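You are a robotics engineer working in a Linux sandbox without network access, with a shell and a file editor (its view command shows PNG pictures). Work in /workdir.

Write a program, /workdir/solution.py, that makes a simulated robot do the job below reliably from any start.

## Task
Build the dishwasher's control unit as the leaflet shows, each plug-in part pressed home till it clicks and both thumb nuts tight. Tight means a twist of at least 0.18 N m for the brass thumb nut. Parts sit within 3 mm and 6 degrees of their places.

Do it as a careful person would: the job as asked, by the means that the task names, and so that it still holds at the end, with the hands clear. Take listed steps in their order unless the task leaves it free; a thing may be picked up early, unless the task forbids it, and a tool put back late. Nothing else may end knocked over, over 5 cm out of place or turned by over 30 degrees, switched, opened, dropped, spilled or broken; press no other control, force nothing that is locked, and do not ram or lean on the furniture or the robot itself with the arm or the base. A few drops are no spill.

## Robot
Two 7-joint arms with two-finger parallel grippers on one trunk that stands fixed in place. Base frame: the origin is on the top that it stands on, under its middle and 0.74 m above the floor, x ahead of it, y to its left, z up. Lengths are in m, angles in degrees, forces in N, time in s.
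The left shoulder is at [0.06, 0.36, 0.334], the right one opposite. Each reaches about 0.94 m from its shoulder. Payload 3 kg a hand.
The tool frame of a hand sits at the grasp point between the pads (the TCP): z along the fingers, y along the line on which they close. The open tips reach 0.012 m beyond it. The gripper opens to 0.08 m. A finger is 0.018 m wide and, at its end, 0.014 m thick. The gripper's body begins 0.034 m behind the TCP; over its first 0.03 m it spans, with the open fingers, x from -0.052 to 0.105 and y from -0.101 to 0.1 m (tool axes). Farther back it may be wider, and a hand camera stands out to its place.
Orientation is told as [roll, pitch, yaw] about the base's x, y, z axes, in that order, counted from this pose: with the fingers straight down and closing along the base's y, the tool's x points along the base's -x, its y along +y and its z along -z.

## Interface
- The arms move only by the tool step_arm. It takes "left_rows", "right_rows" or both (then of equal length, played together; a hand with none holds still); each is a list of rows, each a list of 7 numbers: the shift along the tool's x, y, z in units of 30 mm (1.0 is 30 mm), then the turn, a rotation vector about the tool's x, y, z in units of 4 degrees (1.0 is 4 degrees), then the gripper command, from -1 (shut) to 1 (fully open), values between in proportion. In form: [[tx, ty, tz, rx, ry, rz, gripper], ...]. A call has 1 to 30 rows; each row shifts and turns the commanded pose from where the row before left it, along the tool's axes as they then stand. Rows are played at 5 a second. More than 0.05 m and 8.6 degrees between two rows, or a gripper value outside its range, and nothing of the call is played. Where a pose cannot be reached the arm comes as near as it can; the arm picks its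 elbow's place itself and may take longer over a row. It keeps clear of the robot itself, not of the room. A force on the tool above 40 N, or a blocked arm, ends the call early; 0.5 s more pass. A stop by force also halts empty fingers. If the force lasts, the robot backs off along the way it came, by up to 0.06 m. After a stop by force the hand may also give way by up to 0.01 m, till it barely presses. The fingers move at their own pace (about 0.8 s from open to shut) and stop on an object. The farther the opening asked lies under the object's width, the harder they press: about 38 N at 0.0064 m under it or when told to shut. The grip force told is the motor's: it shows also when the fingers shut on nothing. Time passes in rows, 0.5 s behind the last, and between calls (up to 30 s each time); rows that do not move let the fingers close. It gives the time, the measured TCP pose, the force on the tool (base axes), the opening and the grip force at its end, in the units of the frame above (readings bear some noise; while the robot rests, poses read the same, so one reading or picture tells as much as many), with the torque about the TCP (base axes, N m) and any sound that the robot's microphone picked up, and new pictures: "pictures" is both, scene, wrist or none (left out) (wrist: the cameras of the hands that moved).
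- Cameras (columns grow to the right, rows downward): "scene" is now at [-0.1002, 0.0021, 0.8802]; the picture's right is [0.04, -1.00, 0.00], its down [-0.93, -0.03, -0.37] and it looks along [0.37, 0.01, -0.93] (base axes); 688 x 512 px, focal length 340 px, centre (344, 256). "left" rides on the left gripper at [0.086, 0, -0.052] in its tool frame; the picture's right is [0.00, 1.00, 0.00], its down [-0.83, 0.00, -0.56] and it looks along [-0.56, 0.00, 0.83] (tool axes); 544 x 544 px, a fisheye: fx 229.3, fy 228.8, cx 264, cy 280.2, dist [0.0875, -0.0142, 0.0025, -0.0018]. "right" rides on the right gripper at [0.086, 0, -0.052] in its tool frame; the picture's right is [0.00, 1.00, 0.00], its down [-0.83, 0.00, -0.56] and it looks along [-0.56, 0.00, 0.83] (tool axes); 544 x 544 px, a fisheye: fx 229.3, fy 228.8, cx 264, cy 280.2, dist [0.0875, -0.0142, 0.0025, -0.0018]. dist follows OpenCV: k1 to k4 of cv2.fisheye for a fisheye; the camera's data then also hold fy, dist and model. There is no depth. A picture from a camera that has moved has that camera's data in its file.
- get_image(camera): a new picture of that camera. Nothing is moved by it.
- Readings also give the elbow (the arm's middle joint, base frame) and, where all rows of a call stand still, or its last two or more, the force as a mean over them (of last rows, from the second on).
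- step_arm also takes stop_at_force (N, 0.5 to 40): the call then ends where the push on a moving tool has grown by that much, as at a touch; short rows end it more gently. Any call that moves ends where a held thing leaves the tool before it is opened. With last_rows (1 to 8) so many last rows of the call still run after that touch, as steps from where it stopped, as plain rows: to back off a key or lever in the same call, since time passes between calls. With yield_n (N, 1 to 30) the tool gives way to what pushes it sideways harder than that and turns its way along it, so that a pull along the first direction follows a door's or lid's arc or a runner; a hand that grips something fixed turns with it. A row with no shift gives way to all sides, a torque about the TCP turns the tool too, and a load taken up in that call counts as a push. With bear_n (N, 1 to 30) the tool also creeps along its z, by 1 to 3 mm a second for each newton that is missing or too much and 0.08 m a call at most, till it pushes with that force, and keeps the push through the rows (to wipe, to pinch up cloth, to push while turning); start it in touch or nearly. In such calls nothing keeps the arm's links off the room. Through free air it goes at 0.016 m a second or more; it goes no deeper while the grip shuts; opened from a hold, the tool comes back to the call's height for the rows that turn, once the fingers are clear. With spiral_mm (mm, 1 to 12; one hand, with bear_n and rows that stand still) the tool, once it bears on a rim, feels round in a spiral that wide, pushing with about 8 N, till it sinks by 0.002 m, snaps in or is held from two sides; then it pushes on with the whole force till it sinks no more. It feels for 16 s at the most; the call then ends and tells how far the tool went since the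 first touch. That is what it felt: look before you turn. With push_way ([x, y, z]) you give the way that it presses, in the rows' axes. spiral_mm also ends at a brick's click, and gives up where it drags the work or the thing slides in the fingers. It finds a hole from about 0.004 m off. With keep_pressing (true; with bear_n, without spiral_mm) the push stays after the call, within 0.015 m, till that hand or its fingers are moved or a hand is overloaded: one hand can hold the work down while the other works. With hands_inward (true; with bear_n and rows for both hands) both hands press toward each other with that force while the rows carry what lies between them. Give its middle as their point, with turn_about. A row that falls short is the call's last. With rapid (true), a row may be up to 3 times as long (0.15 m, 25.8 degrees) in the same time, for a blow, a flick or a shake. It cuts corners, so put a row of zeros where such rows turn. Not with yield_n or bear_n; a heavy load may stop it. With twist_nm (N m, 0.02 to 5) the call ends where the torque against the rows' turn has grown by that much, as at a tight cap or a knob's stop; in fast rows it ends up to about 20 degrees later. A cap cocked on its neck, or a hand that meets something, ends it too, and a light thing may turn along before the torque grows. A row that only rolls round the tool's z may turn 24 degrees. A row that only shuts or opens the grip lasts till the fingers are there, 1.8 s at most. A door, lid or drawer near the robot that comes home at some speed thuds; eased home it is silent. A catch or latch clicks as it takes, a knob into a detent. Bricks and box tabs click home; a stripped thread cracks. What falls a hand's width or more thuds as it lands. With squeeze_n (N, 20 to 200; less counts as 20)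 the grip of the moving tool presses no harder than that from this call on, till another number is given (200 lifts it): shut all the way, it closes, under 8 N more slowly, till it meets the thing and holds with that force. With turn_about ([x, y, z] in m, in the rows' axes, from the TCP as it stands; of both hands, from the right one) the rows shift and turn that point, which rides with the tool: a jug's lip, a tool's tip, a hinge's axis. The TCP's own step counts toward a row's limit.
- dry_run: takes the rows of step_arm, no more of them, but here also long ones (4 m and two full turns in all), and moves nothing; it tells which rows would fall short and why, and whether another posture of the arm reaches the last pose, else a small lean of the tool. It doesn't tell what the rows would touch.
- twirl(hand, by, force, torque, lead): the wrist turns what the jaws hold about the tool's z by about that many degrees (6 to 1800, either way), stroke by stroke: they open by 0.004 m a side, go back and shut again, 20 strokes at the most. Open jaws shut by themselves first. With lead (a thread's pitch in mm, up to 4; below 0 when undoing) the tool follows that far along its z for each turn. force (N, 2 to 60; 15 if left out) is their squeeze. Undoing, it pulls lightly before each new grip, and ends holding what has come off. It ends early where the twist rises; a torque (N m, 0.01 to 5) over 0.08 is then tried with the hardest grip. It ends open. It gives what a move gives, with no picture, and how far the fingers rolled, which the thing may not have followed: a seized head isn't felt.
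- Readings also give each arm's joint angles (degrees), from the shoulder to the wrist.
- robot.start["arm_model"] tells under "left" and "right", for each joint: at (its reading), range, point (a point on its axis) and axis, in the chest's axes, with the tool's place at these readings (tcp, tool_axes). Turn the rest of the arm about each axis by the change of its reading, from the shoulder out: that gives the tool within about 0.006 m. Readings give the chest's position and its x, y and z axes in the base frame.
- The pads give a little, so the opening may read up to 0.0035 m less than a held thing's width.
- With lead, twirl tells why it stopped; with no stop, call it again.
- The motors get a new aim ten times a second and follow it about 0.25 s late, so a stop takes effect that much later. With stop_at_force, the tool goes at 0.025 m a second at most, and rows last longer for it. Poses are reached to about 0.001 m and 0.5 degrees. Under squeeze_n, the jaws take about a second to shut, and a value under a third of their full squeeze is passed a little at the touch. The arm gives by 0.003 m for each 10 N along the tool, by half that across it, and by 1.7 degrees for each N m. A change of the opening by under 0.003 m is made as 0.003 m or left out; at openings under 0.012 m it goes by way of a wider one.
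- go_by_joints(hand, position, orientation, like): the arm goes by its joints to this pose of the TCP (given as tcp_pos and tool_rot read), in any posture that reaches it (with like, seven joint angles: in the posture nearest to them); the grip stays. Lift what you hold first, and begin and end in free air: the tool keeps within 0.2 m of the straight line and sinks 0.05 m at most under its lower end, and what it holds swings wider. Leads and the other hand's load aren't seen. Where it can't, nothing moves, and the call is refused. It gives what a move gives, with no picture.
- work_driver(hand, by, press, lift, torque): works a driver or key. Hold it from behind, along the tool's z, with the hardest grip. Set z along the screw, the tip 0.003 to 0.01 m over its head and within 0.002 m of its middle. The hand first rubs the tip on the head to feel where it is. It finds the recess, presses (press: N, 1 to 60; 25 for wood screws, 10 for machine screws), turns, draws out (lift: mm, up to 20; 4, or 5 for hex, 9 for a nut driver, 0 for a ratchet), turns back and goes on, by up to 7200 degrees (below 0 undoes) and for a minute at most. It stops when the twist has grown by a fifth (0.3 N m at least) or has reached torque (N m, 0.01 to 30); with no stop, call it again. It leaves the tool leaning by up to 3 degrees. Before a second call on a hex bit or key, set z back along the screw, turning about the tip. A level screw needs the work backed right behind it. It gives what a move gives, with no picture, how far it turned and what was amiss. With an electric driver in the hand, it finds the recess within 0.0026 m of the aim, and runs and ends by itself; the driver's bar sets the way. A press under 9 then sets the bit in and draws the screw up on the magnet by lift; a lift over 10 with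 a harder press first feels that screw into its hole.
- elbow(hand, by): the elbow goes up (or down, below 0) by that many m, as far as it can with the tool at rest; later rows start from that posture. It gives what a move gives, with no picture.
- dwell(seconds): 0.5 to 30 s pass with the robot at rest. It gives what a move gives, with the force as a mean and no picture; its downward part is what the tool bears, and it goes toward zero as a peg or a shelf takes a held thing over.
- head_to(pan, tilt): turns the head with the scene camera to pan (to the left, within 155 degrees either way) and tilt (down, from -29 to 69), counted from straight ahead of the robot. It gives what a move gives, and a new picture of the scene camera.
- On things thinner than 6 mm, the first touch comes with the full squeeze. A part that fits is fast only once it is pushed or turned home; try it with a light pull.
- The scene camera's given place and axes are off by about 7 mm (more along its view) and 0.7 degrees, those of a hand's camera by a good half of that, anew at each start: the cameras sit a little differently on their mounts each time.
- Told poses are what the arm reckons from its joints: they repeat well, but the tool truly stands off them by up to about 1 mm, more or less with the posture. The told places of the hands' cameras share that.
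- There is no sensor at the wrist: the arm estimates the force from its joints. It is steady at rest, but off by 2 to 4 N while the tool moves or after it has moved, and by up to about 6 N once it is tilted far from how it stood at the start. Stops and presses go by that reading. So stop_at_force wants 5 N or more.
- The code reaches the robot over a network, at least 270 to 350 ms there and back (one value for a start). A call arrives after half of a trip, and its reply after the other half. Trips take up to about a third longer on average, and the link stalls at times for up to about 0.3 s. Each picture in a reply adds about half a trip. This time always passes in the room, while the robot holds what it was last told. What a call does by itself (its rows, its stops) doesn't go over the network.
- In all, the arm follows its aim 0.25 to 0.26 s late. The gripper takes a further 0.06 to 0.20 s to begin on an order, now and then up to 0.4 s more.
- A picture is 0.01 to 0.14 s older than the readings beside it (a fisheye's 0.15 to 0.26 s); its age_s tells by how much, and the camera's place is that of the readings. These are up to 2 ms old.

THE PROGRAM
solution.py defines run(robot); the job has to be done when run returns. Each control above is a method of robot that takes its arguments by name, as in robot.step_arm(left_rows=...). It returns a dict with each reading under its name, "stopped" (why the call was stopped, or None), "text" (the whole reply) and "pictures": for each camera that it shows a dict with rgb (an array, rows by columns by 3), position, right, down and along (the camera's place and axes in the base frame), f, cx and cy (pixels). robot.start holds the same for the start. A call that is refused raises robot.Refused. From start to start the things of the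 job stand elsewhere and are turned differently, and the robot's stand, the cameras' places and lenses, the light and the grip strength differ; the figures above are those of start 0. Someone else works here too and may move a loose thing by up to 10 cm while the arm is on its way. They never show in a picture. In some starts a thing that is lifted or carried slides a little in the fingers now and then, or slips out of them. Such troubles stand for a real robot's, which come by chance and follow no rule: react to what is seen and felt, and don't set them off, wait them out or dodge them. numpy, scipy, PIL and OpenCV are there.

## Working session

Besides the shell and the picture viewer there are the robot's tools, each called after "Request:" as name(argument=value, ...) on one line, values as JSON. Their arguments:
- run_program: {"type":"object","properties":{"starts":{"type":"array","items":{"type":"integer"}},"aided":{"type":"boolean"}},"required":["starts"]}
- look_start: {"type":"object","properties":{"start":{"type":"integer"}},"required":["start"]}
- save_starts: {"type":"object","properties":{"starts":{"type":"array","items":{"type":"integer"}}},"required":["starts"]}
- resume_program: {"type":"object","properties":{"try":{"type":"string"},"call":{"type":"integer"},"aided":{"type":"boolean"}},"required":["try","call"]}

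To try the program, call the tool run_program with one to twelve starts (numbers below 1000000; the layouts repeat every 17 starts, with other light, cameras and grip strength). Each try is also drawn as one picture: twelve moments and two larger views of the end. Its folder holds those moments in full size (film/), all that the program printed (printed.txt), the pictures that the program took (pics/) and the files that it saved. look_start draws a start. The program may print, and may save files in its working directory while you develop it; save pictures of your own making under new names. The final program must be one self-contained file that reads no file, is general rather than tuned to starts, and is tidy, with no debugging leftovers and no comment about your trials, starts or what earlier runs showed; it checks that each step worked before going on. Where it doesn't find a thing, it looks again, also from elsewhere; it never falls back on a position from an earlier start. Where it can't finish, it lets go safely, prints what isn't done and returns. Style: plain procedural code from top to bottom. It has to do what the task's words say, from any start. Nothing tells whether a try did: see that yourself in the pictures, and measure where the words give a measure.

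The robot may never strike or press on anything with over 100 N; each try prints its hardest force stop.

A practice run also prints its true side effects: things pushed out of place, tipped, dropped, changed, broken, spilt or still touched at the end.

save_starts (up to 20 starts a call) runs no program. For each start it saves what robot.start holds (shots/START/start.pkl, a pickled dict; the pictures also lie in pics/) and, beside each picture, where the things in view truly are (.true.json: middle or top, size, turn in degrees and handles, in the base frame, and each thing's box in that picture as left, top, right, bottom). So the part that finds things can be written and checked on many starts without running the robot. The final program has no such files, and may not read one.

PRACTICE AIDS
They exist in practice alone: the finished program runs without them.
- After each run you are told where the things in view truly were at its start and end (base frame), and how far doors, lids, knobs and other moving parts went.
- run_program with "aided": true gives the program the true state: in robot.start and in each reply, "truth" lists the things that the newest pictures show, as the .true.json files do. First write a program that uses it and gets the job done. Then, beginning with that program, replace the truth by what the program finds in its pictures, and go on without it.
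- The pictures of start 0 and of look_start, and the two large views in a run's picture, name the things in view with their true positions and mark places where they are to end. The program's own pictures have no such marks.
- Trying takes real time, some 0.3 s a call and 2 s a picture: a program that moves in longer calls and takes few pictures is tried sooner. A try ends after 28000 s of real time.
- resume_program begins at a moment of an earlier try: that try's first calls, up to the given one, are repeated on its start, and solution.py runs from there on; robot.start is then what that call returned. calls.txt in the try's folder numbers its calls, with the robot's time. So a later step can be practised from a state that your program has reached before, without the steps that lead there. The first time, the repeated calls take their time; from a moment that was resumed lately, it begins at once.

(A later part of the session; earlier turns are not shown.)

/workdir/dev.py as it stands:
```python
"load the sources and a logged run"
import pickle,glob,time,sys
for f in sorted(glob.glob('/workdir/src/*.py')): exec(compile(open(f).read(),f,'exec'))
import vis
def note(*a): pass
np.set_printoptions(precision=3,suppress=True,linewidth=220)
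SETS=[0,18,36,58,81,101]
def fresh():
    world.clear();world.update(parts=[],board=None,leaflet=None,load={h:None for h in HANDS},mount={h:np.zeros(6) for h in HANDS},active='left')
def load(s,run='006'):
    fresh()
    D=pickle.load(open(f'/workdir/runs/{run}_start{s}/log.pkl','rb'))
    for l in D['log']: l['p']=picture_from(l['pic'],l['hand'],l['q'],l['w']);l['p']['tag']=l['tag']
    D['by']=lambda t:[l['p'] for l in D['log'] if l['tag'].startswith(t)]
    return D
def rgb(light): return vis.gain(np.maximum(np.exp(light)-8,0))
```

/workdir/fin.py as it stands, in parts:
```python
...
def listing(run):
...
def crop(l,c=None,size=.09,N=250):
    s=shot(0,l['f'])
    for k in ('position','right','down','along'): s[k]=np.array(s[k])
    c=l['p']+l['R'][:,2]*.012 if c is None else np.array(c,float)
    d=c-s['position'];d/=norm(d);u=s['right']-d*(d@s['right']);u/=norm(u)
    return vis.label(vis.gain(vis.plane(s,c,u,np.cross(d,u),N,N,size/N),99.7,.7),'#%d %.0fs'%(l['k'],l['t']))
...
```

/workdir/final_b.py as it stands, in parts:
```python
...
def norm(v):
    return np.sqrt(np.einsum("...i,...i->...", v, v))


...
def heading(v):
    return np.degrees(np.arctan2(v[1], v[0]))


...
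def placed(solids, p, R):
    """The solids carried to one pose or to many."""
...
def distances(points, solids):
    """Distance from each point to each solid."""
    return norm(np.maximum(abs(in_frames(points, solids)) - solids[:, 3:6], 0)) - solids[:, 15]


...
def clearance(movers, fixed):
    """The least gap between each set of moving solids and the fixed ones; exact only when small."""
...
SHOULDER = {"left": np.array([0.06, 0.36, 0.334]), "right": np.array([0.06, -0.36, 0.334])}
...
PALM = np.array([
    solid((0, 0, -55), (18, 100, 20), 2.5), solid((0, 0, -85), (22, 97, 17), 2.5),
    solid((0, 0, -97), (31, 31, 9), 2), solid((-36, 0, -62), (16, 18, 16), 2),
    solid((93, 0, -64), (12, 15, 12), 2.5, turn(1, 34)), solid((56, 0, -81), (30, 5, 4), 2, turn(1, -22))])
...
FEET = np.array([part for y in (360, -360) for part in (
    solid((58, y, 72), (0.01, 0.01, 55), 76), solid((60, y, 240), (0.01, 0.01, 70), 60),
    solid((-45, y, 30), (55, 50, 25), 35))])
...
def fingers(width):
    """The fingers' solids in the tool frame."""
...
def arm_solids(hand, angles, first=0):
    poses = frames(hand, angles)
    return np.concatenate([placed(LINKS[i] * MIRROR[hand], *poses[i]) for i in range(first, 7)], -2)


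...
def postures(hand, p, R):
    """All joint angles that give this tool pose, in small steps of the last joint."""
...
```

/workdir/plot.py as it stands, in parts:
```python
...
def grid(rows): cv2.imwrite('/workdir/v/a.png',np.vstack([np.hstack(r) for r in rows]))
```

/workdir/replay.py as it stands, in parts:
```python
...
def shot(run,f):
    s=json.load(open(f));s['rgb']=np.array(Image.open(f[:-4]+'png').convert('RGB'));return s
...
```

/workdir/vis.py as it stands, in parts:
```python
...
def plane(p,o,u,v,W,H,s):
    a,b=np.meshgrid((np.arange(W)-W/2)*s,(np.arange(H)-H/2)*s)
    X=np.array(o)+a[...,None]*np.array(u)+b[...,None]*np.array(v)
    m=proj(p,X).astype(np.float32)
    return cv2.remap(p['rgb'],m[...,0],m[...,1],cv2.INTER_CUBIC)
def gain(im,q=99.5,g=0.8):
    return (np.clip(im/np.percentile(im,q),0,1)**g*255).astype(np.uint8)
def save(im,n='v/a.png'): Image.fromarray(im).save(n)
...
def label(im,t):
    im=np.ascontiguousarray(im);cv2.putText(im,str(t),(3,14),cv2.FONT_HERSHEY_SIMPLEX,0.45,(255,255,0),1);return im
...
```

View /workdir/runs/025_start39/film.png

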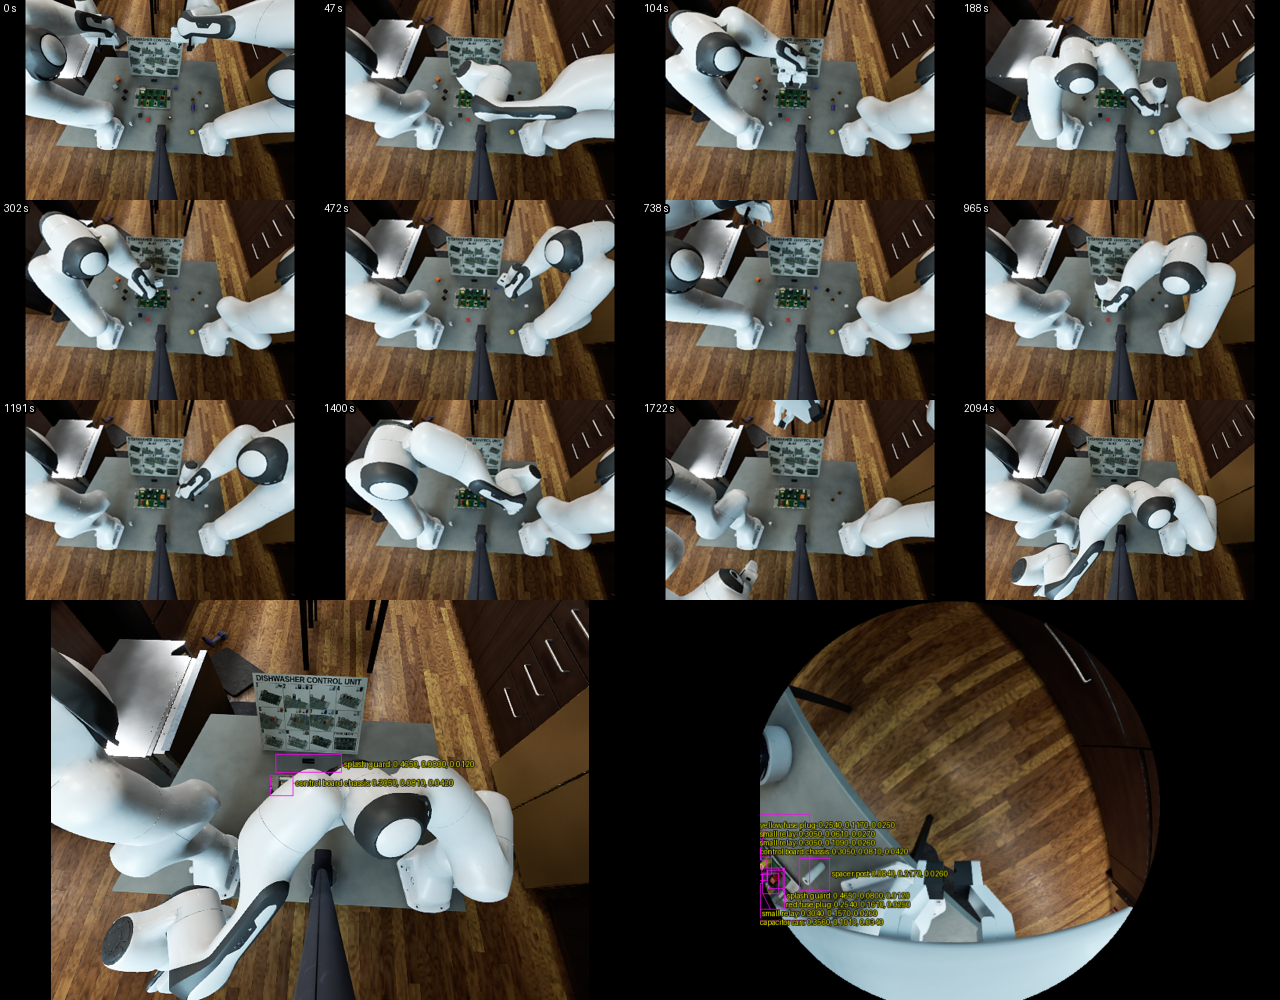

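```bash
cd /workdir; export OMP_NUM_THREADS=1; awk '$1>=580 && $1<=632 {printf "%s:%s:%s ", $1,$2,substr($4,1,2)}' runs/025_start39/calls.txt; cat > a2.py <<'E'
exec(open('/workdir/fin.py').read())
run='025_start39';L=listing(run)
ims=[crop(L[k],c,s,400) for k,c,s in [(107,None,.12),(113,None,.12),(115,(.26,-.12,0),.35),(117,(.26,-.1,0),.45),(128,(.28,-.05,0),.55),(130,(.15,-.1,0),.55),(139,(.3,.05,0),.4),(142,(.3,.05,0),.35),(146,(.3,.05,0),.35)]]
vis.save(vis.grid(ims,3))
E
python3 a2.py
```

```text
580:1284.5:go 581:1287.6:go 582:1288.8:st 583:1289.1:ge 584:1291.2:st 585:1294.6:st 586:1296.0:st 587:1298.0:st 588:1300.6:go 589:1303.2:go 590:1305.7:go 591:1306.7:st 592:1308.2:st 593:1309.2:st 594:1311.2:st 595:1313.2:go 596:1313.5:ge 597:1315.3:go 598:1315.6:ge 599:1318.3:go 600:1318.6:ge 601:1329.9:go 602:1331.5:st 603:1331.8:ge 604:1333.9:st 605:1337.3:st 606:1338.7:st 607:1340.7:st 608:1342.6:go 609:1348.1:go 610:1349.0:st 611:1352.0:st 612:1355.3:st 613:1356.5:st 614:1357.9:st 615:1358.2:ge 616:1365.7:go 617:1366.8:go 618:1368.0:st 619:1368.2:ge 620:1370.4:st 621:1373.8:st 622:1375.2:st 623:1377.2:st 624:1381.1:go 625:1383.2:go 626:1384.2:st 627:1386.0:st 628:1387.2:go 629:1388.9:go 630:1389.2:ge 631:1391.2:go 632:1391.5:ge 
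```

View /workdir/v/a.png

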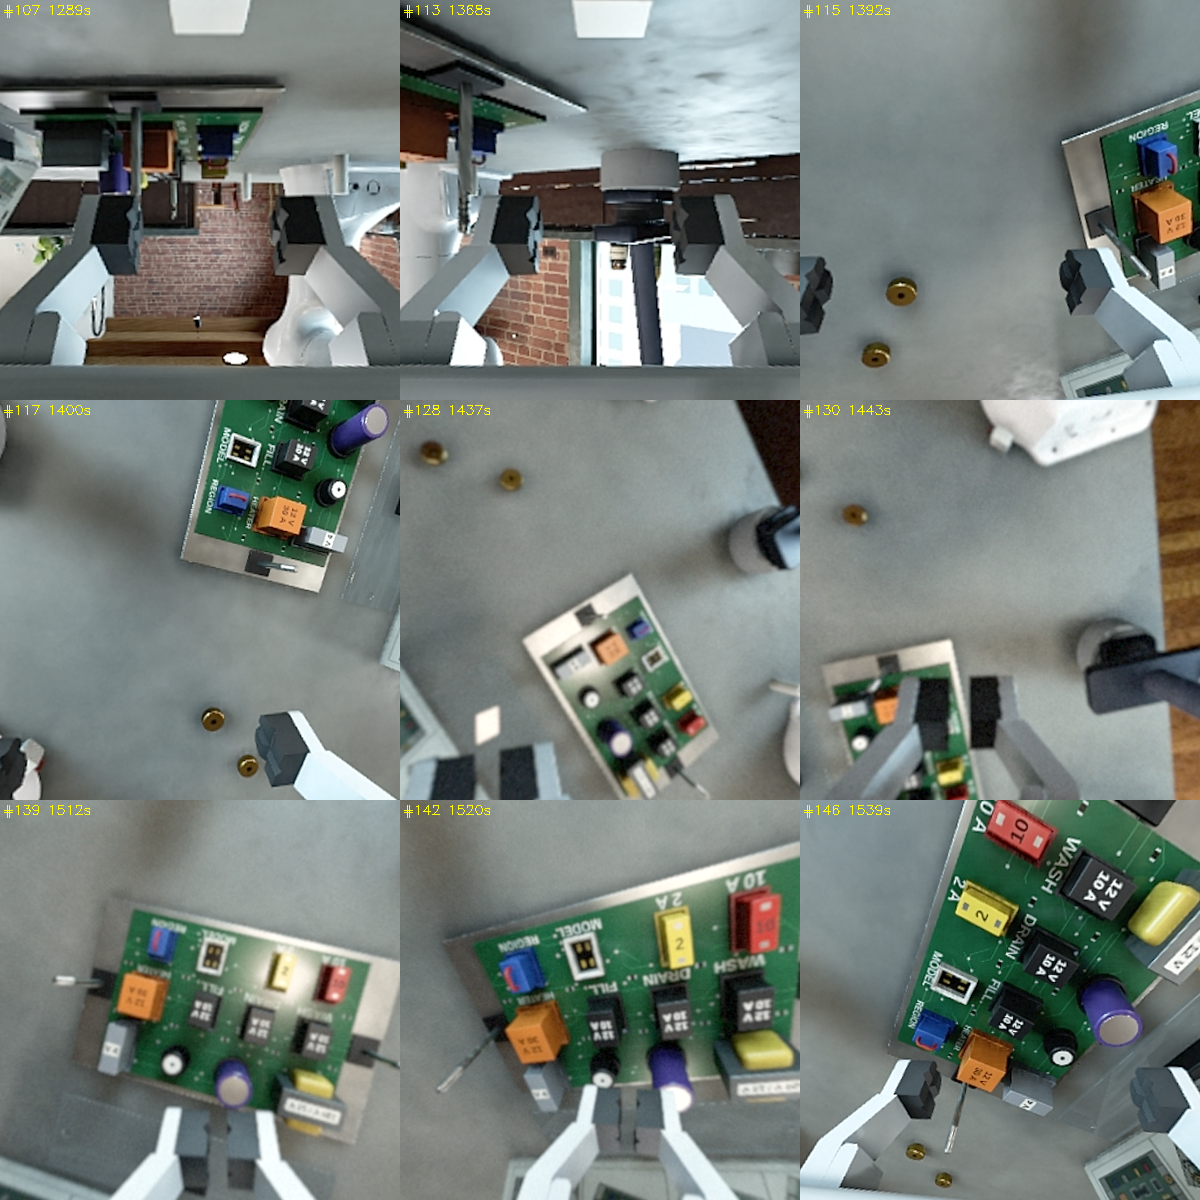

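```bash
cd /workdir; cat ex/probe.py; ls ex; grep -l -i "probe\|foot" runs/*/printed.txt 2>/dev/null | head; ls runs | tr '\n' ' '; cat ex/devlog.py
```

```text
import re
def probe_line(hand, a, b, R, n=29):
    p0, R0 = world['aim'][hand]
    rows = [[*(R0.T @ (a - p0) / .03), *(spin_of(R0.T @ R) / 4), world['grip'][hand]]] + [[*(R.T @ (b - a) / n / .03), 0, 0, 0, world['grip'][hand]]] * n
    t = world['robot'].r.dry_run(**{hand + '_rows': np.array(rows, float).tolist()})['text']
    m = re.search(r'\(row (\d+): (.*?); short by ([\d.]+) m', t)
    return (int(m[1]), m[2], float(m[3])) if m else (None, t, 0)
def fit(kind, seat):
    g = np.random.default_rng(0); out = []; hand = 'right'
    for name, c, bearings in (('other', SHOULDER['left'], (-100, -50, 0)), ('own', SHOULDER['right'], (-40, 10, 60, 100)), ('mast', np.zeros(3), (-130, -70, -20, 30, 80))):
        c = c * [1, 1, 0]
        for bearing in bearings:
            for yaw in (0, 90, 180, 270):
                u = turn(2, bearing) @ [1, 0, 0]; best = None
                for r, tilt in ((.3, 0), (.34, 0), (.3, 20), (.3, -20)):
                    R = tool(bearing + yaw, tilt); p = c + r * u + .15 * UP
                    s = stance(hand, p, R, surroundings(hand))
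                    if s and (best is None or s[1] < best[1] - 1): best = s
                if not best or not travel(hand, best[0]): continue
                glide(hand, width=g.choice([.025, .04, .06]))
                for k in range(26):
                    b = bearing + g.uniform(-28, 28); u = turn(2, b) @ [1, 0, 0]
                    R = tool(b + yaw + g.uniform(-45, 45), g.choice([0, 0, g.uniform(-35, 60), g.uniform(-35, 60)])); z = g.choice([.015, g.uniform(.012, .04), g.uniform(.02, .1)])
                    a, e = c + .28 * u + z * UP, c + .02 * u + z * UP
                    row, why, short = probe_line(hand, a, e, R)
                    if row and row > 2 and 'body' in why:
                        a, e = a + (e - a) * (row - 2.2) / 29, a + (e - a) * (row - .8) / 29
                        row2, why2, short = probe_line(hand, a, e, R, 14)
                        if row2 and row2 > 1: out.append(dict(name=name, p=a + (e - a) * (row2 - 1.5) / 14, R=R, why=why2, q=joints(hand), w=opening(hand), u=u))
                    else: out.append(dict(name=name, p=a + (e - a) * ((row or 31) - 2) / 29, R=R, why='X ' + why, row=row, q=joints(hand), w=opening(hand), u=u))
                pickle.dump(out, open('probe.pkl', 'wb'))
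    world['steps'] = []
    return False
base.py
collect.py
devlog.py
e1.py
e2.py
e3.py
e4.py
kin.py
nut.py
probe.py
survey0.py
runs/003_start0/printed.txt
runs/005_start0/printed.txt
runs/005_start8/printed.txt
002_start16 003_start0 004_start0 005_start0 005_start8 006_start0 006_start101 006_start18 006_start36 006_start58 006_start81 007_start0 008_start0 009_start0 010_start18 010_start20 010_start24 010_start26 010_start29 011_start0 011_start17 012_start10 012_start2 012_start4 012_start5 012_start6 012_start8 013_start11 013_start13 013_start14 013_start15 013_start16 014_start19 014_start23 014_start33 014_start35 014_start37 015_start37 016_start37 017_start21 017_start40 017_start50 017_start52 017_start53 018_start21 018_start50 018_start53 019_start22 019_start25 019_start27 019_start28 019_start57 019_start67 020_start25 021_start41 021_start47 022_start30 022_start31 022_start32 022_start34 022_start38 022_start42 022_start43 022_start46 022_start69 022_start70 022_start74 022_start75 023_start32 024_start32 025_start104 025_start39 025_start44 025_start45 025_start49 025_start51 025_start54 025_start60 025_start63 025_start64 025_start84 
# ======== dev only
import pickle, os, json, time, glob, traceback
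np.set_printoptions(precision=3, suppress=True, linewidth=200)
CFG = json.load(open('/workdir/cfg.json'))
DEV = dict(calls=0, shots={}, f=open('log.txt', 'w', buffering=1), g=open('swings.txt', 'w', buffering=1), t0=time.process_time())
def fmt(v, n): return ','.join('%.*f' % (n, x) for x in v)
def note(*a): print('   #', *[str(x).replace('np.float64', '') for x in a], file=DEV['f'])
PLAIN = ('stopped', 'text', 'time_s', 'truth', 'pictures', 'chest position', 'chest axes', 'head pan, tilt', 'taken')
def short(t): return t.split('(')[0] + 'touch' if 'changed by as much' in t else t
class Spy:
    def __init__(s, robot): s.r = robot; s.Refused = robot.Refused; s.start = robot.start
    def __getattr__(s, name):
        def call(**a):
            DEV['calls'] += 1
            if world['told']['time_s'] > CFG.get('until', 4500): raise TimeoutError('dev cap')
            h = a.get('hand') or a.get('camera') or ('left' if 'left_rows' in a else 'right')
            q0 = joints(h)
            def swung(ok, q1):
                if name == 'go_by_joints': print(json.dumps([DEV['calls'], h, ok, list(q0), a['like'], list(q1), list(joints(OTHER[h])), opening(h)]), file=DEV['g'])
            try: r = getattr(s.r, name)(**a)
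            except s.Refused as e:
                swung(0, q0); print(DEV['calls'], name, h, 'REFUSED', str(e)[:150], fmt(q0, 0), '->', fmt(a.get('like', []), 0), file=DEV['f']); raise
            swung(1, r.get(h + '_joint angles'))
            if name == 'get_image':
                rec = dict(shot=r['pictures'][h], hand=h, q={k: joints(k) for k in HANDS}, w=opening(h), tcp=tcp(h), load=world['load'][h], truth=r.get('truth'), board=world['board'], leaflet=world['leaflet'], mount=world['mount'], parts=[dict(p) for p in world['parts']], steps=list(world['steps']), call=DEV['calls'])
                os.makedirs('shots', exist_ok=True); fn = os.path.abspath('shots/%03d.pkl' % world['taken']); pickle.dump(rec, open(fn, 'wb')); DEV['shots'][world['taken']] = fn
                print(DEV['calls'], 'pic', world['taken'], h, file=DEV['f']); return r
            rows = a.get(h + '_rows'); opts = ' '.join('%s=%s' % (k[:6], v) for k, v in a.items() if k not in ('hand', 'position', 'orientation', 'like') and not k.endswith('rows'))
            extra = {k: v for k, v in r.items() if k not in PLAIN and not k.startswith(('left_', 'right_')) and 'joints allow' not in k and not k.startswith('stopped in')}
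            if 'time_s' in r:
                print(DEV['calls'], '%.0fs' % r['time_s'], name[:5], h[0], (len(rows), round(rows[-1][6], 2)) if rows else '', opts or '', 'p', fmt(np.array(r[h + '_tcp_pos']) * 1000, 1), 'r', fmt(r[h + '_tool_rot'], 1), 'F', fmt(r[h + '_force'], 0), 'T', fmt(r[h + '_wrist_torque'], 2), 'w %.1f' % (r[h + '_grip_width'] * 1000), 'STOP: %s' % short(r['stopped']) if r['stopped'] else '', extra or '', file=DEV['f'])
            else: print(DEV['calls'], name, r['text'][:200], file=DEV['f'])
            return r
        return call
def checkpoint():
    w = {k: v for k, v in world.items() if k not in ('robot', 'pictures', 'bare_board')}
    w['pictures'] = [p['number'] for p in world['pictures']]
    os.makedirs('cp', exist_ok=True); pickle.dump((w, DEV['shots'], DEV['calls']), open('cp/%04d.pkl' % DEV['calls'], 'wb'))
    note('checkpoint call', DEV['calls'], 'cpu %.0f' % (time.process_time() - DEV['t0']), world['steps'][:1])
def bare(shots):
    world['bare_board'] = []; world.setdefault('in_air', dict(world['aim']))
    for n in range(14, 24):
        r = pickle.load(open(shots[n], 'rb')); p = picture_from(r['shot'], r['hand'], r['q'], r['w']); p['number'] = n; world['bare_board'].append(p)
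    if 'at_first' not in world:
        w = pickle.load(open(sorted(glob.glob(os.path.dirname(shots[14]) + '/../cp/*.pkl'))[0], 'rb'))[0]; keep = world['parts']; world['parts'] = w['parts']; world['at_first'] = w['board'], part_solids(); world['parts'] = keep
def resume():
    if not CFG.get('resume') or world['told']['time_s'] < 1: return False
    w, DEV['shots'], DEV['calls'] = pickle.load(open('/workdir/runs/' + CFG['resume'], 'rb'))
    numbers = w.pop('pictures'); told = world['told']; world.update(w); world['told'].update({k: v for k, v in told.items() if k != 'pictures'})
    for n in numbers:
        r = pickle.load(open(DEV['shots'][n], 'rb')); p = picture_from(r['shot'], r['hand'], r['q'], r['w']); p['number'] = n; world['pictures'].append(p)
    bare(DEV['shots'])
    if 'only' in CFG: world['steps'] = [s for s in world['steps'] if s[0] in CFG['only']]
    return True
def enough():
    DEV['n'] = DEV.get('n', 0) + 1
    return DEV['n'] > CFG.get('count', 99)
_run = run
def run(robot):
    try: _run(Spy(robot))
    except Exception: traceback.print_exc(file=DEV['f']); print(traceback.format_exc()[-600:])
    print('t', world['told']['time_s'], 'cpu %.0f' % (time.process_time() - DEV['t0']))

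_put_in = put_in
def put_in(part, plan):
    "dev: drop the part over the board on purpose"
    key = (part['kind'], plan['seat'])
    if CFG.get('drop') and (len(world['steps']) + DEV.setdefault('odd', int(world['board'][1] > 0))) % 2 and DEV.setdefault('dropped', []).count(key) < CFG['drop']:
        DEV['dropped'].append(key); h = plan['hand']; g = np.random.default_rng(DEV['calls'])
        if g.random() < .6: glide(h, tcp(h)[0] + np.r_[g.normal(size=2) * .02, .02])
        load = world['load'][h]; let_go(h, plan['width'] + .012); world['load'][h] = load; note('DROP'); glide(h, width=0)
    return _put_in(part, plan)

if CFG.get('drop'):
    _fit = fit
    def fit(kind, seat):
        try: ok = _fit(kind, seat)
        except Stuck as e: ok = False; note('STUCK', e); withdraw()
        note('RESULT', kind, ok)
        if not ok:
            for p in world['parts']:
                if p['kind'] == kind and p['state'] in ('missing', 'held'): p['state'] = 'gone'
        return True
    _search_board = search_board
    def search_board(part, least):
        _search_board(part, least)
        t = world['robot'].r.get_image(camera=world['active']).get('truth') or []
        word = part['kind'].split()[0] if part['kind'] != 'thumb nut' else 'nut'
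        note('TRUE', [(x['centre'], x['yaw']) for x in (t['things'] if isinstance(t, dict) else t) if word in x['name']]); DEV['calls'] += 1
```

```bash
cd /workdir; export OMP_NUM_THREADS=1; ls runs/*/probe.pkl; cat > a4.py <<'E'
exec(open('/workdir/dev.py').read())
out=sum((pickle.load(open(f,'rb')) for f in glob.glob('runs/*/probe.pkl')),[])
import collections
print(collections.Counter((o['name'],o['why'][:60]) for o in out).most_common(12))
for name in ('other','own'):
  rows=[]
  for o in out:
    if o['name']!=name or o['why'].startswith('X'): continue
    f=clearance(placed(fingers(o['w']),o['p'],o['R']),FEET);pl=clearance(placed(PALM,o['p'],o['R']),FEET)
    c=SHOULDER['left' if name=='other' else 'right']
    Q=postures('right',o['p'],o['R'])
    arm=clearance(arm_solids('right',Q[norm(Q-o['q']).argmin()],2),FEET) if len(Q) else 0
    rows.append((f*1000,pl*1000,arm*1000,o['p'][2]*1000,heading(o['u']),norm((o['p']-c)[:2])*1000,o['w']*1000,np.degrees(np.arccos(-o['R'][2,2]))))
  rows=np.array(rows);print(name,len(rows),'fingers palm arm z bearing r w tilt')
  for r in rows[np.argsort(rows[:,0])][:22]: print(r.round(0))
E
python3 a4.py; tail -8 runs/013_start13/printed.txt; grep -n "plan\|buzzer" runs/013_start13/log.txt runs/021_start47/log.txt | head -12 | cut -c1-220
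```

```text
runs/016_start37/probe.pkl
[(('mast', "the arm would meet the robot's body"), 216), (('own', "the arm would meet the robot's body"), 115), (('other', "the arm would meet the robot's body"), 114), (('own', 'X joint 4 at its end (1 is at the shoulder)'), 58), (('other', 'X the arm would meet the other arm'), 43), (('other', 'X the arm is stretched'), 35), (('mast', 'X joint 4 at its end (1 is at the shoulder)'), 26), (('own', "X the arm would meet the robot's body"), 25), (('mast', "X the arm would meet the robot's body"), 23), (('own', 'X joint 4, 6 at its end (1 is at the shoulder)'), 15), (('own', 'X joint 4, 7 at its end (1 is at the shoulder)'), 14), (('mast', 'X joint 4, 7 at its end (1 is at the shoulder)'), 10)]
other 115 fingers palm arm z bearing r w tilt
[ 21.  26.  92.  22.  -8. 111.  25.  58.]
[ 25.  26.  93.  24. -26. 115.  60.  56.]
[ 26.  23.  44.  28. -28. 124.  25.  34.]
[ 27.  19.  82.  23. -48. 138.  60.  43.]
[ 27.  22.  61.  28.  -1. 125.  25.  31.]
[ 30.  23.  62.  52. -32. 132.  40.  27.]
[ 30.  17.  86.  39. -45. 151.  60.  44.]
[ 31.  19.  67.  36. -41. 143.  60.  36.]
[ 32.  23.  43.  15.  -9. 124.  25.  29.]
[ 35.  27.  98.  29. -59. 129.  60.  50.]
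[ 44.  11.  42.  17. -68. 167.  60.  28.]
[ 45.  18.  12.  15. -28. 157.  40.  12.]
[ 46.  19.  40.  20. -51. 164.  60.   0.]
[ 47.  21.  82.  15. -62. 140.  60.  43.]
[ 48.  20.  49.  31. -52. 145.  40.  13.]
[ 49.  20.  -7.  15. -38. 155.  40.   0.]
[ 50.  18.  30.  15. -69. 155.  40.   0.]
[ 52.  14.  26.  15.  -3. 175.  60.   0.]
[ 52.  11.  75.  28. -58. 162.  25.  37.]
[ 53.  13.  27.  27.  -6. 180.  60.   0.]
[ 53.  18.  -6.  15. -20. 154.  25.   0.]
[ 53.  25.  83.  38. -32. 141.  60.  41.]
own 116 fingers palm arm z bearing r w tilt
[ 14.  18.  85.  27. -38. 104.  25.  57.]
[ 17.  10.  84.  32. -49. 115.  25.  51.]
[ 21.  27.  94.  32. -20. 112.  25.  59.]
[ 21.   8.  80.  15. -59. 123.  25.  47.]
[ 24.  32.  99.  31.  16. 124.  25.  60.]
[ 25.  29. 100.  32.  43. 124.  40.  57.]
[ 28.  18.   0.  73. -29. 130.  25.  38.]
[ 30.  22.  93.  41.  45. 133.  40.  48.]
[ 37.  16.  92.  15. -13. 132.  25.  45.]
[ 41.  10.  76.  13.  13. 165.  60.  28.]
[ 41.  10.   0.  33.   2. 149.  25.  32.]
[ 42.   7.  92.  15.  -0. 171.  60.  48.]
[ 42.  19.  98.  29.  54. 140.  40.  43.]
[ 44.   2.  77.  23. -65. 167.  40.  47.]
[ 47.  15.  99.  12.  48. 166.  40.  59.]
[ 48.  18.  39.  15.  58. 152.  40.  33.]
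[ 56.   6.  45.  22. -49. 176.  40.  29.]
[ 57.  21.   0.  60.  64. 159.  40.  30.]
[ 59.  14.  62.  15.  45. 186.  60.   0.]
[ 61.  20.  99.  25.  38. 150.  40.  36.]
[ 61.  20.  88.  38.  85. 197.  60.  30.]
[ 62.  20.  75.  15.  10. 194.  60.   6.]
Not done: buzzer, capacitor, program module, small relay, small relay, small relay, heater relay, yellow fuse, red fuse, blue jumper, white jumper, spacer, spacer, guard, thumb nut, thumb nut
t 136.8 cpu 35
runs/013_start13/log.txt:72:   # found buzzer [ 0.082 -0.255  0.01 ] [0. 0. 1.] 1.14
runs/013_start13/log.txt:76:   # checkpoint call 59 cpu 35 [('buzzer', (36, 52))]
runs/021_start47/log.txt:74:   # found buzzer [ 0.08  -0.256  0.01 ] [0. 0. 1.] 1.2
runs/021_start47/log.txt:76:   # checkpoint call 59 cpu 35 [('buzzer', (36, 52))]
runs/021_start47/log.txt:81:   # plan buzzer (36, 52) [ 0.082 -0.258  0.01 ] [0. 0. 1.] None
runs/021_start47/log.txt:82:   # checkpoint call 63 cpu 38 [('buzzer', (36, 52))]
runs/021_start47/log.txt:83:   # plan buzzer (36, 52) [ 0.082 -0.258  0.01 ] [0. 0. 1.] None
runs/021_start47/log.txt:84:   # checkpoint call 63 cpu 40 [('buzzer', (36, 52))]
runs/021_start47/log.txt:85:   # plan buzzer (36, 52) [ 0.082 -0.258  0.01 ] [0. 0. 1.] None
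runs/021_start47/log.txt:86:   # RESULT buzzer False
runs/021_start47/log.txt:97:   # plan capacitor (-18, 52) [ 0.439 -0.337  0.014] [-0.2 -1.  -0. ] ('right', False, False, (1.4))
runs/021_start47/log.txt:119:   # plan capacitor (-18, 52) [ 0.439 -0.326  0.022] [-0.  0.  1.] ('right', True, False, (0.3))
```

```bash
cd /workdir; export OMP_NUM_THREADS=1; sed -n 60,145p src/10_geometry.py; sed -n 1,175p src/60_parts.py
```

```text
def in_batches(function, size, *arrays):
    """The function's results for these arrays, worked out for so many rows at a time to save memory."""
    return np.concatenate([function(*(array[i:i + size] for array in arrays))
                           for i in range(0, max(len(arrays[0]), 1), size)])


def solid(centre, half=(0, 0, 0), radius=0.0, R=EYE):
    """A box with rounded surroundings, given in mm, as one row of 16 numbers."""
    return np.r_[np.multiply(centre, MM), np.multiply(half, MM), np.ravel(R), radius * MM]


def axes_of(solids):
    return solids[..., 6:15].reshape(solids.shape[:-1] + (3, 3))


def placed(solids, p, R):
    """The solids carried to one pose or to many."""
    p, R = np.asarray(p)[..., None, :], np.asarray(R)[..., None, :, :]
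    centres = p + apply(R, solids[:, :3])
    out = np.array(np.broadcast_to(solids, centres.shape[:-1] + (16,)))
    out[..., :3] = centres
    out[..., 6:15] = (R @ axes_of(solids)).reshape(R.shape[:-3] + (len(solids), 9))
    return out


def swollen(solids, by):
    return solids + by * np.eye(16)[15]


def lowest(solids):
    return (solids[..., 2] - (abs(axes_of(solids)[..., 2, :]) * solids[..., 3:6]).sum(-1) - solids[..., 15]).min(-1)


def in_frames(points, solids):
    """Each point in the frame of each solid: points by solids by 3."""
    A = axes_of(solids)
    local = points @ A.transpose(1, 0, 2).reshape(3, -1)
    return local.reshape(len(points), len(solids), 3) - np.einsum("ni,nij->nj", solids[:, :3], A)


def distances(points, solids):
    """Distance from each point to each solid."""
    return norm(np.maximum(abs(in_frames(points, solids)) - solids[:, 3:6], 0)) - solids[:, 15]


def separation(a, b):
    """The widest gap along any separating axis of boxes that are paired row by row."""
    C = axes_of(a).transpose(0, 2, 1) @ axes_of(b)
    t = np.einsum("ni,nij->nj", b[:, :3] - a[:, :3], axes_of(a))
    ha, hb, D = a[:, 3:6], b[:, 3:6], abs(C)
    u, v = [1, 2, 0], [2, 0, 1]
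    faces_a = abs(t) - ha - apply(D, hb)
    faces_b = abs(np.einsum("ni,nij->nj", t, C)) - hb - np.einsum("ni,nij->nj", ha, D)
    edges = (abs(t[:, v, None] * C[:, u] - t[:, u, None] * C[:, v]) - ha[:, u, None] * D[:, v]
             - ha[:, v, None] * D[:, u] - hb[:, None, u] * D[:, :, v] - hb[:, None, v] * D[:, :, u] - 1e-5)
    edges /= np.sqrt(np.maximum(1 - C * C, 1e-6))
    return np.maximum(np.maximum(faces_a, faces_b).max(1), edges.max((1, 2))) - a[:, 15] - b[:, 15]


def clearance(movers, fixed):
    """The least gap between each set of moving solids and the fixed ones; exact only when small."""
    a = movers.reshape(-1, 16)
    size = norm(a[:, 3:6])
    gaps = distances(a[:, :3], fixed) - (size + a[:, 15])[:, None]
    i, j = np.nonzero((gaps < 0.03) & (size > 0)[:, None])
    if len(i):
        b = fixed[j]
        local = np.einsum("ni,nij->nj", b[:, :3] - a[i, :3], axes_of(a[i]))
        from_b = norm(np.maximum(abs(local) - a[i, 3:6], 0)) - norm(b[:, 3:6]) - a[i, 15] - b[:, 15]
        gaps[i, j] = np.maximum(gaps[i, j], np.maximum(from_b, separation(a[i], b)))
    return gaps.min(1, initial=1.0).reshape(movers.shape[:-1]).min(-1)


def hidden(eye, points, solids):
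    """Which points lie behind or in one of the solids, seen from the eye."""
    if len(points) > 2000:
        return in_batches(lambda batch: hidden(eye, batch, solids), 2000, points)
    start = in_frames(eye[None], solids)
    way = in_frames(points, solids) - start
    way[abs(way) < 1e-9] = 1e-9
    half = solids[:, 3:6] + 0.85 * solids[:, 15:]
    t0, t1 = (-half - start) / way, (half - start) / way
    enter, leave = np.minimum(t0, t1).max(2), np.maximum(t0, t1).min(2)
    return ((enter < leave) & (enter > 0) & (enter < 1)).any(1)


# ---------------------------------------------------------------- finding the parts

# The ways a part can rest, by which of its axes is upright.
RESTS = {"standing": EYE, "lying": turn(1, 90), "on edge": turn(0, 90)}
OVER = turn(1, 180)
SPLIT = np.array([[1, -1, 0], [0, -1, 1], [1 / 3, 1 / 3, 1 / 3]]).T


def any_rest(kind):
    return ["standing"] if kind == "guard" else list(RESTS)[:2 if KINDS[kind]["round"] else 3]


def outline(kind, eyes):
    """Short stretches of a body's edges in its own frame, as seen from each eye.

    Gives their middles, their half lengths as vectors and whether they are in sight."""
    half = size_of(kind) / 2
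    if KINDS[kind]["round"]:
        bearing = np.arctan2(eyes[:, 1:2], eyes[:, :1])
        grazing = np.arccos(np.minimum(half[0] / np.maximum(norm(eyes[:, :2]), 1e-6), 1))[:, None]
        rim, side = np.tile(np.arange(12) * np.pi / 6, 2), np.repeat([-1, 1], 3)
        angle = bearing + np.c_[np.broadcast_to(rim, (len(eyes), 24)), side * grazing]
        level = np.r_[np.repeat([-1, 1], 12), np.tile([-2 / 3, 0, 2 / 3], 2)]
        radial = np.stack([np.cos(angle), np.sin(angle), 0 * angle], -1)
        halves = np.cross(UP, radial) * half[0] * np.pi / 12
        halves[:, 24:] = UP * half[2] / 3
        shown = (level[:24] * eyes[:, 2:] > half[2]) | (np.cos(rim) > np.cos(grazing))
        return radial * half[0] + level[:, None] * half[2] * UP, halves, np.c_[shown, np.tile(grazing > 0, 6)]
    edges = [(np.roll([t, a, b], i), EYE[i])
             for i in range(3) for a in (-1, 1) for b in (-1, 1) for t in (-0.6, 0, 0.6)]
    middles, ways = np.array(edges).transpose(1, 0, 2)
    shown = ((middles * eyes[:, None] > half) & (abs(middles) == 1)).any(-1)
    return middles * half, ways * half * 0.3, shown


def edge_evidence(kind, p, R, picture, blur_px=1.0):
    """For each pose: how strongly the picture shows the part's edges, summed along them, and their length."""
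    eye = camera(picture)[0]
    middles, stretches, shown = outline(kind, np.einsum("nji,nj->ni", R, eye - p))
    keep = shown.any(0)
    middles = p[:, None] + middles[..., keep, :] @ R.transpose(0, 2, 1)
    centre = project(picture, middles)
    along = project(picture, middles + stretches[..., keep, :] @ R.transpose(0, 2, 1)) - centre
    length = norm(along) + 1e-6
    across = along[..., ::-1] * [blur_px, -blur_px] / length[..., None]
    jump = sum(light(picture, centre + t * along + across) - light(picture, centre + t * along - across)
               for t in (-0.5, 0.5)) / 2
    weight = shown[:, keep] * length * openness(picture, centre)
    total = (np.log1p(norm(jump) / 0.12) * weight).sum(1)
    return total, weight.sum(1)


def tint(picture, p, R, half):
    """The colour of what fills this box, against the table round it (log of the ratio)."""
    inside = p + (lattice(*[[-0.6, 0, 0.6]] * 3) * half) @ R.T
    ring = p * [1, 1, 0] + apply(turn(2, np.arange(0, 360, 9)), [norm(half) + 0.016, 0, 0])
    inside, ring = inside[sees(picture, inside)], ring[sees(picture, ring)]
    if len(inside) < 14 or len(ring) < 10:
        return None
    body, table = (light(picture, project(picture, points)) for points in (inside, ring))
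    return np.median(body @ SPLIT, 0) - np.median(table @ SPLIT, 0)


def edge_map(pictures, grid):
    """Sharp edges on which the pictures agree in this level, as vectors of twice their angle."""
    total, weights = 0, 0
    for picture in pictures:
        flat = light(picture, project(picture, grid))
        fine = blur(flat, 0.7) - blur(flat, 3)
        gx, gy = (cv2.Sobel(fine, -1, *way, scale=1 / 8) for way in ((0, 1), (1, 0)))
        xx, xy, yy = (np.einsum("ijk,ijk->ij", a, b) for a, b in ((gx, gx), (gx, gy), (gy, gy)))
        weight = cv2.resize(sharpness(picture, grid[::3, ::3]), xx.shape[::-1])
        total = total + np.dstack([xx - yy, 2 * xy]) * (weight / (xx + yy + 0.03 ** 2))[..., None]
        weights = weights + weight
    return (total / (weights[..., None] + 1.5)).astype(np.float32)


def likely_spots(kind, rest, pictures, area, maps):
    """The spots where the outline of the part's upper face shows best, each with how well."""
    step = 2 * MM
    half = abs(RESTS[rest]) @ size_of(kind) / 2
    upright_round = KINDS[kind]["round"] and rest == "standing"
    level = round(half[2] * (1 if KINDS[kind]["round"] and not upright_round else 2) / 0.004) * 0.004
    grid = table_grid(area, step, level)
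    if level not in maps:
        maps[level] = edge_map(pictures, grid)
    edges = maps[level]
    angles = np.repeat([0, 90, 180, 270], 4) + np.tile([-33, -11, 11, 33], 4)
    rim = apply(turn(2, angles), [1, 0, 0])
    if not upright_round:
        angles, rim = np.repeat([0, 90, 180, 270], 4), rim / abs(rim).max(1)[:, None]
    best, yaws = np.zeros(edges.shape[:2], np.float32), np.zeros(edges.shape[:2])
    for yaw in [0] if upright_round else range(0, 180, 12):
        sides = np.zeros((4,) + best.shape, np.float32)
        for k, (point, angle) in enumerate(zip(rim * half @ turn(2, yaw).T / step, np.radians(2 * (angles + yaw)))):
            across = edges @ np.float32([np.cos(angle), np.sin(angle)])
            sides[k // 4] += cv2.warpAffine(across, np.array([[1, 0, -point[1]], [0, 1, -point[0]]]), best.shape[::-1])
        score = np.sqrt(np.maximum(sides / 4, 0)).mean(0) ** 2
        yaws[score > best], best = yaw, np.maximum(best, score)
    peaks = (best == cv2.dilate(best, np.ones((11, 11)))) & (best > 0.08)
    spots = np.c_[grid[peaks][:, :2], yaws[peaks], best[peaks]][np.argsort(-best[peaks])]
    places = np.c_[spots[:, :2], np.full(len(spots), 0.005)]
    return spots[distances(places, np.r_[STAND, furnishings()]).min(1) > 0.002]


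def resting(kind, rest, spots):
    """The poses of a part that rests on the table in this way at each spot."""
    height = extent(kind, rest)[2] / 2 + PLATE[2] * (kind == "guard")
    return np.c_[spots[:, :2], np.full(len(spots), height)], turn(2, spots[:, 2]) @ rest


def clearest(pictures, p, count):
    weights = np.array([sharpness(picture, p[None])[0] for picture in pictures])
    return [pictures[i] for i in np.argsort(-weights)[:count] if weights[i] > 0.25 * weights.max()]


def tint_miss(kind, tints):
    """How far colours are from the part's, in units of its usual scatter."""
    usual = np.array(KINDS[kind]["tint"])
    scatter = np.r_[np.full(2, 0.07 + 0.16 * norm(usual[:2])), 0.65 if KINDS[kind]["round"] else 0.4]
    return norm((tints - usual) / scatter)


def colour_miss(kind, p, R, pictures):
    tints = [t for t in (tint(picture, p, R, size_of(kind) / 2) for picture in pictures) if t is not None]
    return tint_miss(kind, np.median(tints, 0)) if tints else 9.0


def fit_spot(kind, rest, spot, pictures, reach=0.003):
    """Shifts and turns a resting part till its edges fit best. Gives the spot and their mean strength."""
    def strength(spots, blur_px=1.0):
        sums, lengths = np.sum([edge_evidence(kind, *resting(kind, rest, spots), picture, blur_px)
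                                for picture in pictures], 0)
        return sums / (lengths + 5)

    turning = 0 if KINDS[kind]["round"] and abs(rest[2, 2]) > 0.5 else 1
    shifts = np.arange(-reach, reach + 1e-6, 0.0015)
    spots = spot + lattice(shifts, shifts, np.arange(-8, 9, 4) if turning else [0])
    return best_of(strength, spots[strength(spots, 1.6).argmax()], [0.0006, 0.0006, 2 * turning], 3)


def top_evidence(kind, p, R, picture, others):
    """How well the picture shows the place of the part's top, and how much it looks like the top (0 to 1)."""
    mark, half = KINDS[kind]["mark"], size_of(kind) / 2
    rows = np.linspace(-0.4, 0.4, 5) * half[0] * (not mark["proud"] and not KINDS[kind]["round"])
    on, left, right = (p + lattice(rows, np.multiply(places, MM), [half[2] + mark["proud"] * MM]) @ R.T for places in (
        np.r_[mark["on"], np.negative(mark["on"])], mark["off"], np.negative(mark["off"])))
    eye = camera(picture)[0]
    way = eye - on.mean(0)
    quality = (0.7 if mark["proud"] else way @ R[:, 2] / norm(way)) / norm(way)
    body = placed(shape_of(kind)[:1 if mark["proud"] else 0], p, R)
    if not sees(picture, on).all() or hidden(eye, on, np.r_[others, body]).any():
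        return 0.0, 0.0
    shifts = np.array([-1, 0, 1])[:, None, None] * MM * R[:, 1]
    on, left, right = (light(picture, project(picture, points + shifts)).mean(1) @ mark["gain"]
                       for points in (on, left, right))
    return np.clip((quality - 1.7) / 2, 0, 1), mark["base"] + (on - np.maximum(left, right)).max()


def spot_of(part):
    """A part's pose as a spot on the table and the way it rests there."""
    return np.r_[part["p"][:2], 0], part["R"]


def sightings(kinds, rests, pictures, area):
    """Where parts of these kinds seem to be, the best first, as (merit, kind, p, R)."""
    found, maps = [], {}
    for kind in kinds:
        for rest in rests(kind):
            for *spot, match in likely_spots(kind, rest, pictures, area, maps)[:90 if kind == "capacitor" else 20]:
                (p,), (R,) = resting(kind, RESTS[rest], np.array([spot]))
                best = clearest(pictures, p, 6)
                miss = colour_miss(kind, p, R, best)
                if miss < 4 and match + 0.1 * (kind == "capacitor") > 0.2 + 0.04 * miss:
                    spot, strength = fit_spot(kind, RESTS[rest], np.array(spot), best[:4], 0.0045)
```

```bash
cd /workdir; export OMP_NUM_THREADS=1; cat > a2.py <<'E'
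exec(open('/workdir/fin.py').read())
ims=[]
for run,ks in (('025_start64',(24,25)),('025_start39',(117,118,130,131))):
  L=listing(run)
  for k in ks:
    s=shot(0,L[k]['f'])
    for n in ('position','right','down','along'): s[n]=np.array(s[n])
    c=np.array([.06,-.3,0]);N=400;mm=.3/N
    im=np.ascontiguousarray(vis.gain(vis.plane(s,c,np.array([0,-1.,0]),np.array([-1.,0,0]),N,N,mm),99.7,.7))
    g=np.stack(np.meshgrid(np.arange(N),np.arange(N)),-1).reshape(-1,2)
    P=c+np.c_[-(g[:,1]-N/2)*mm,-(g[:,0]-N/2)*mm,0*g[:,0]+.01]
    d=distances(P,FEET).min(1).reshape(N,N)
    im[abs(d)<.0005]=(255,0,0);im[abs(d-.027)<.0004]=(0,0,255)
    ims.append(vis.label(im,run[-2:]+' #%d'%k))
vis.save(vis.grid(ims,3))
E
python3 a2.py
```

```text
(no output)
```

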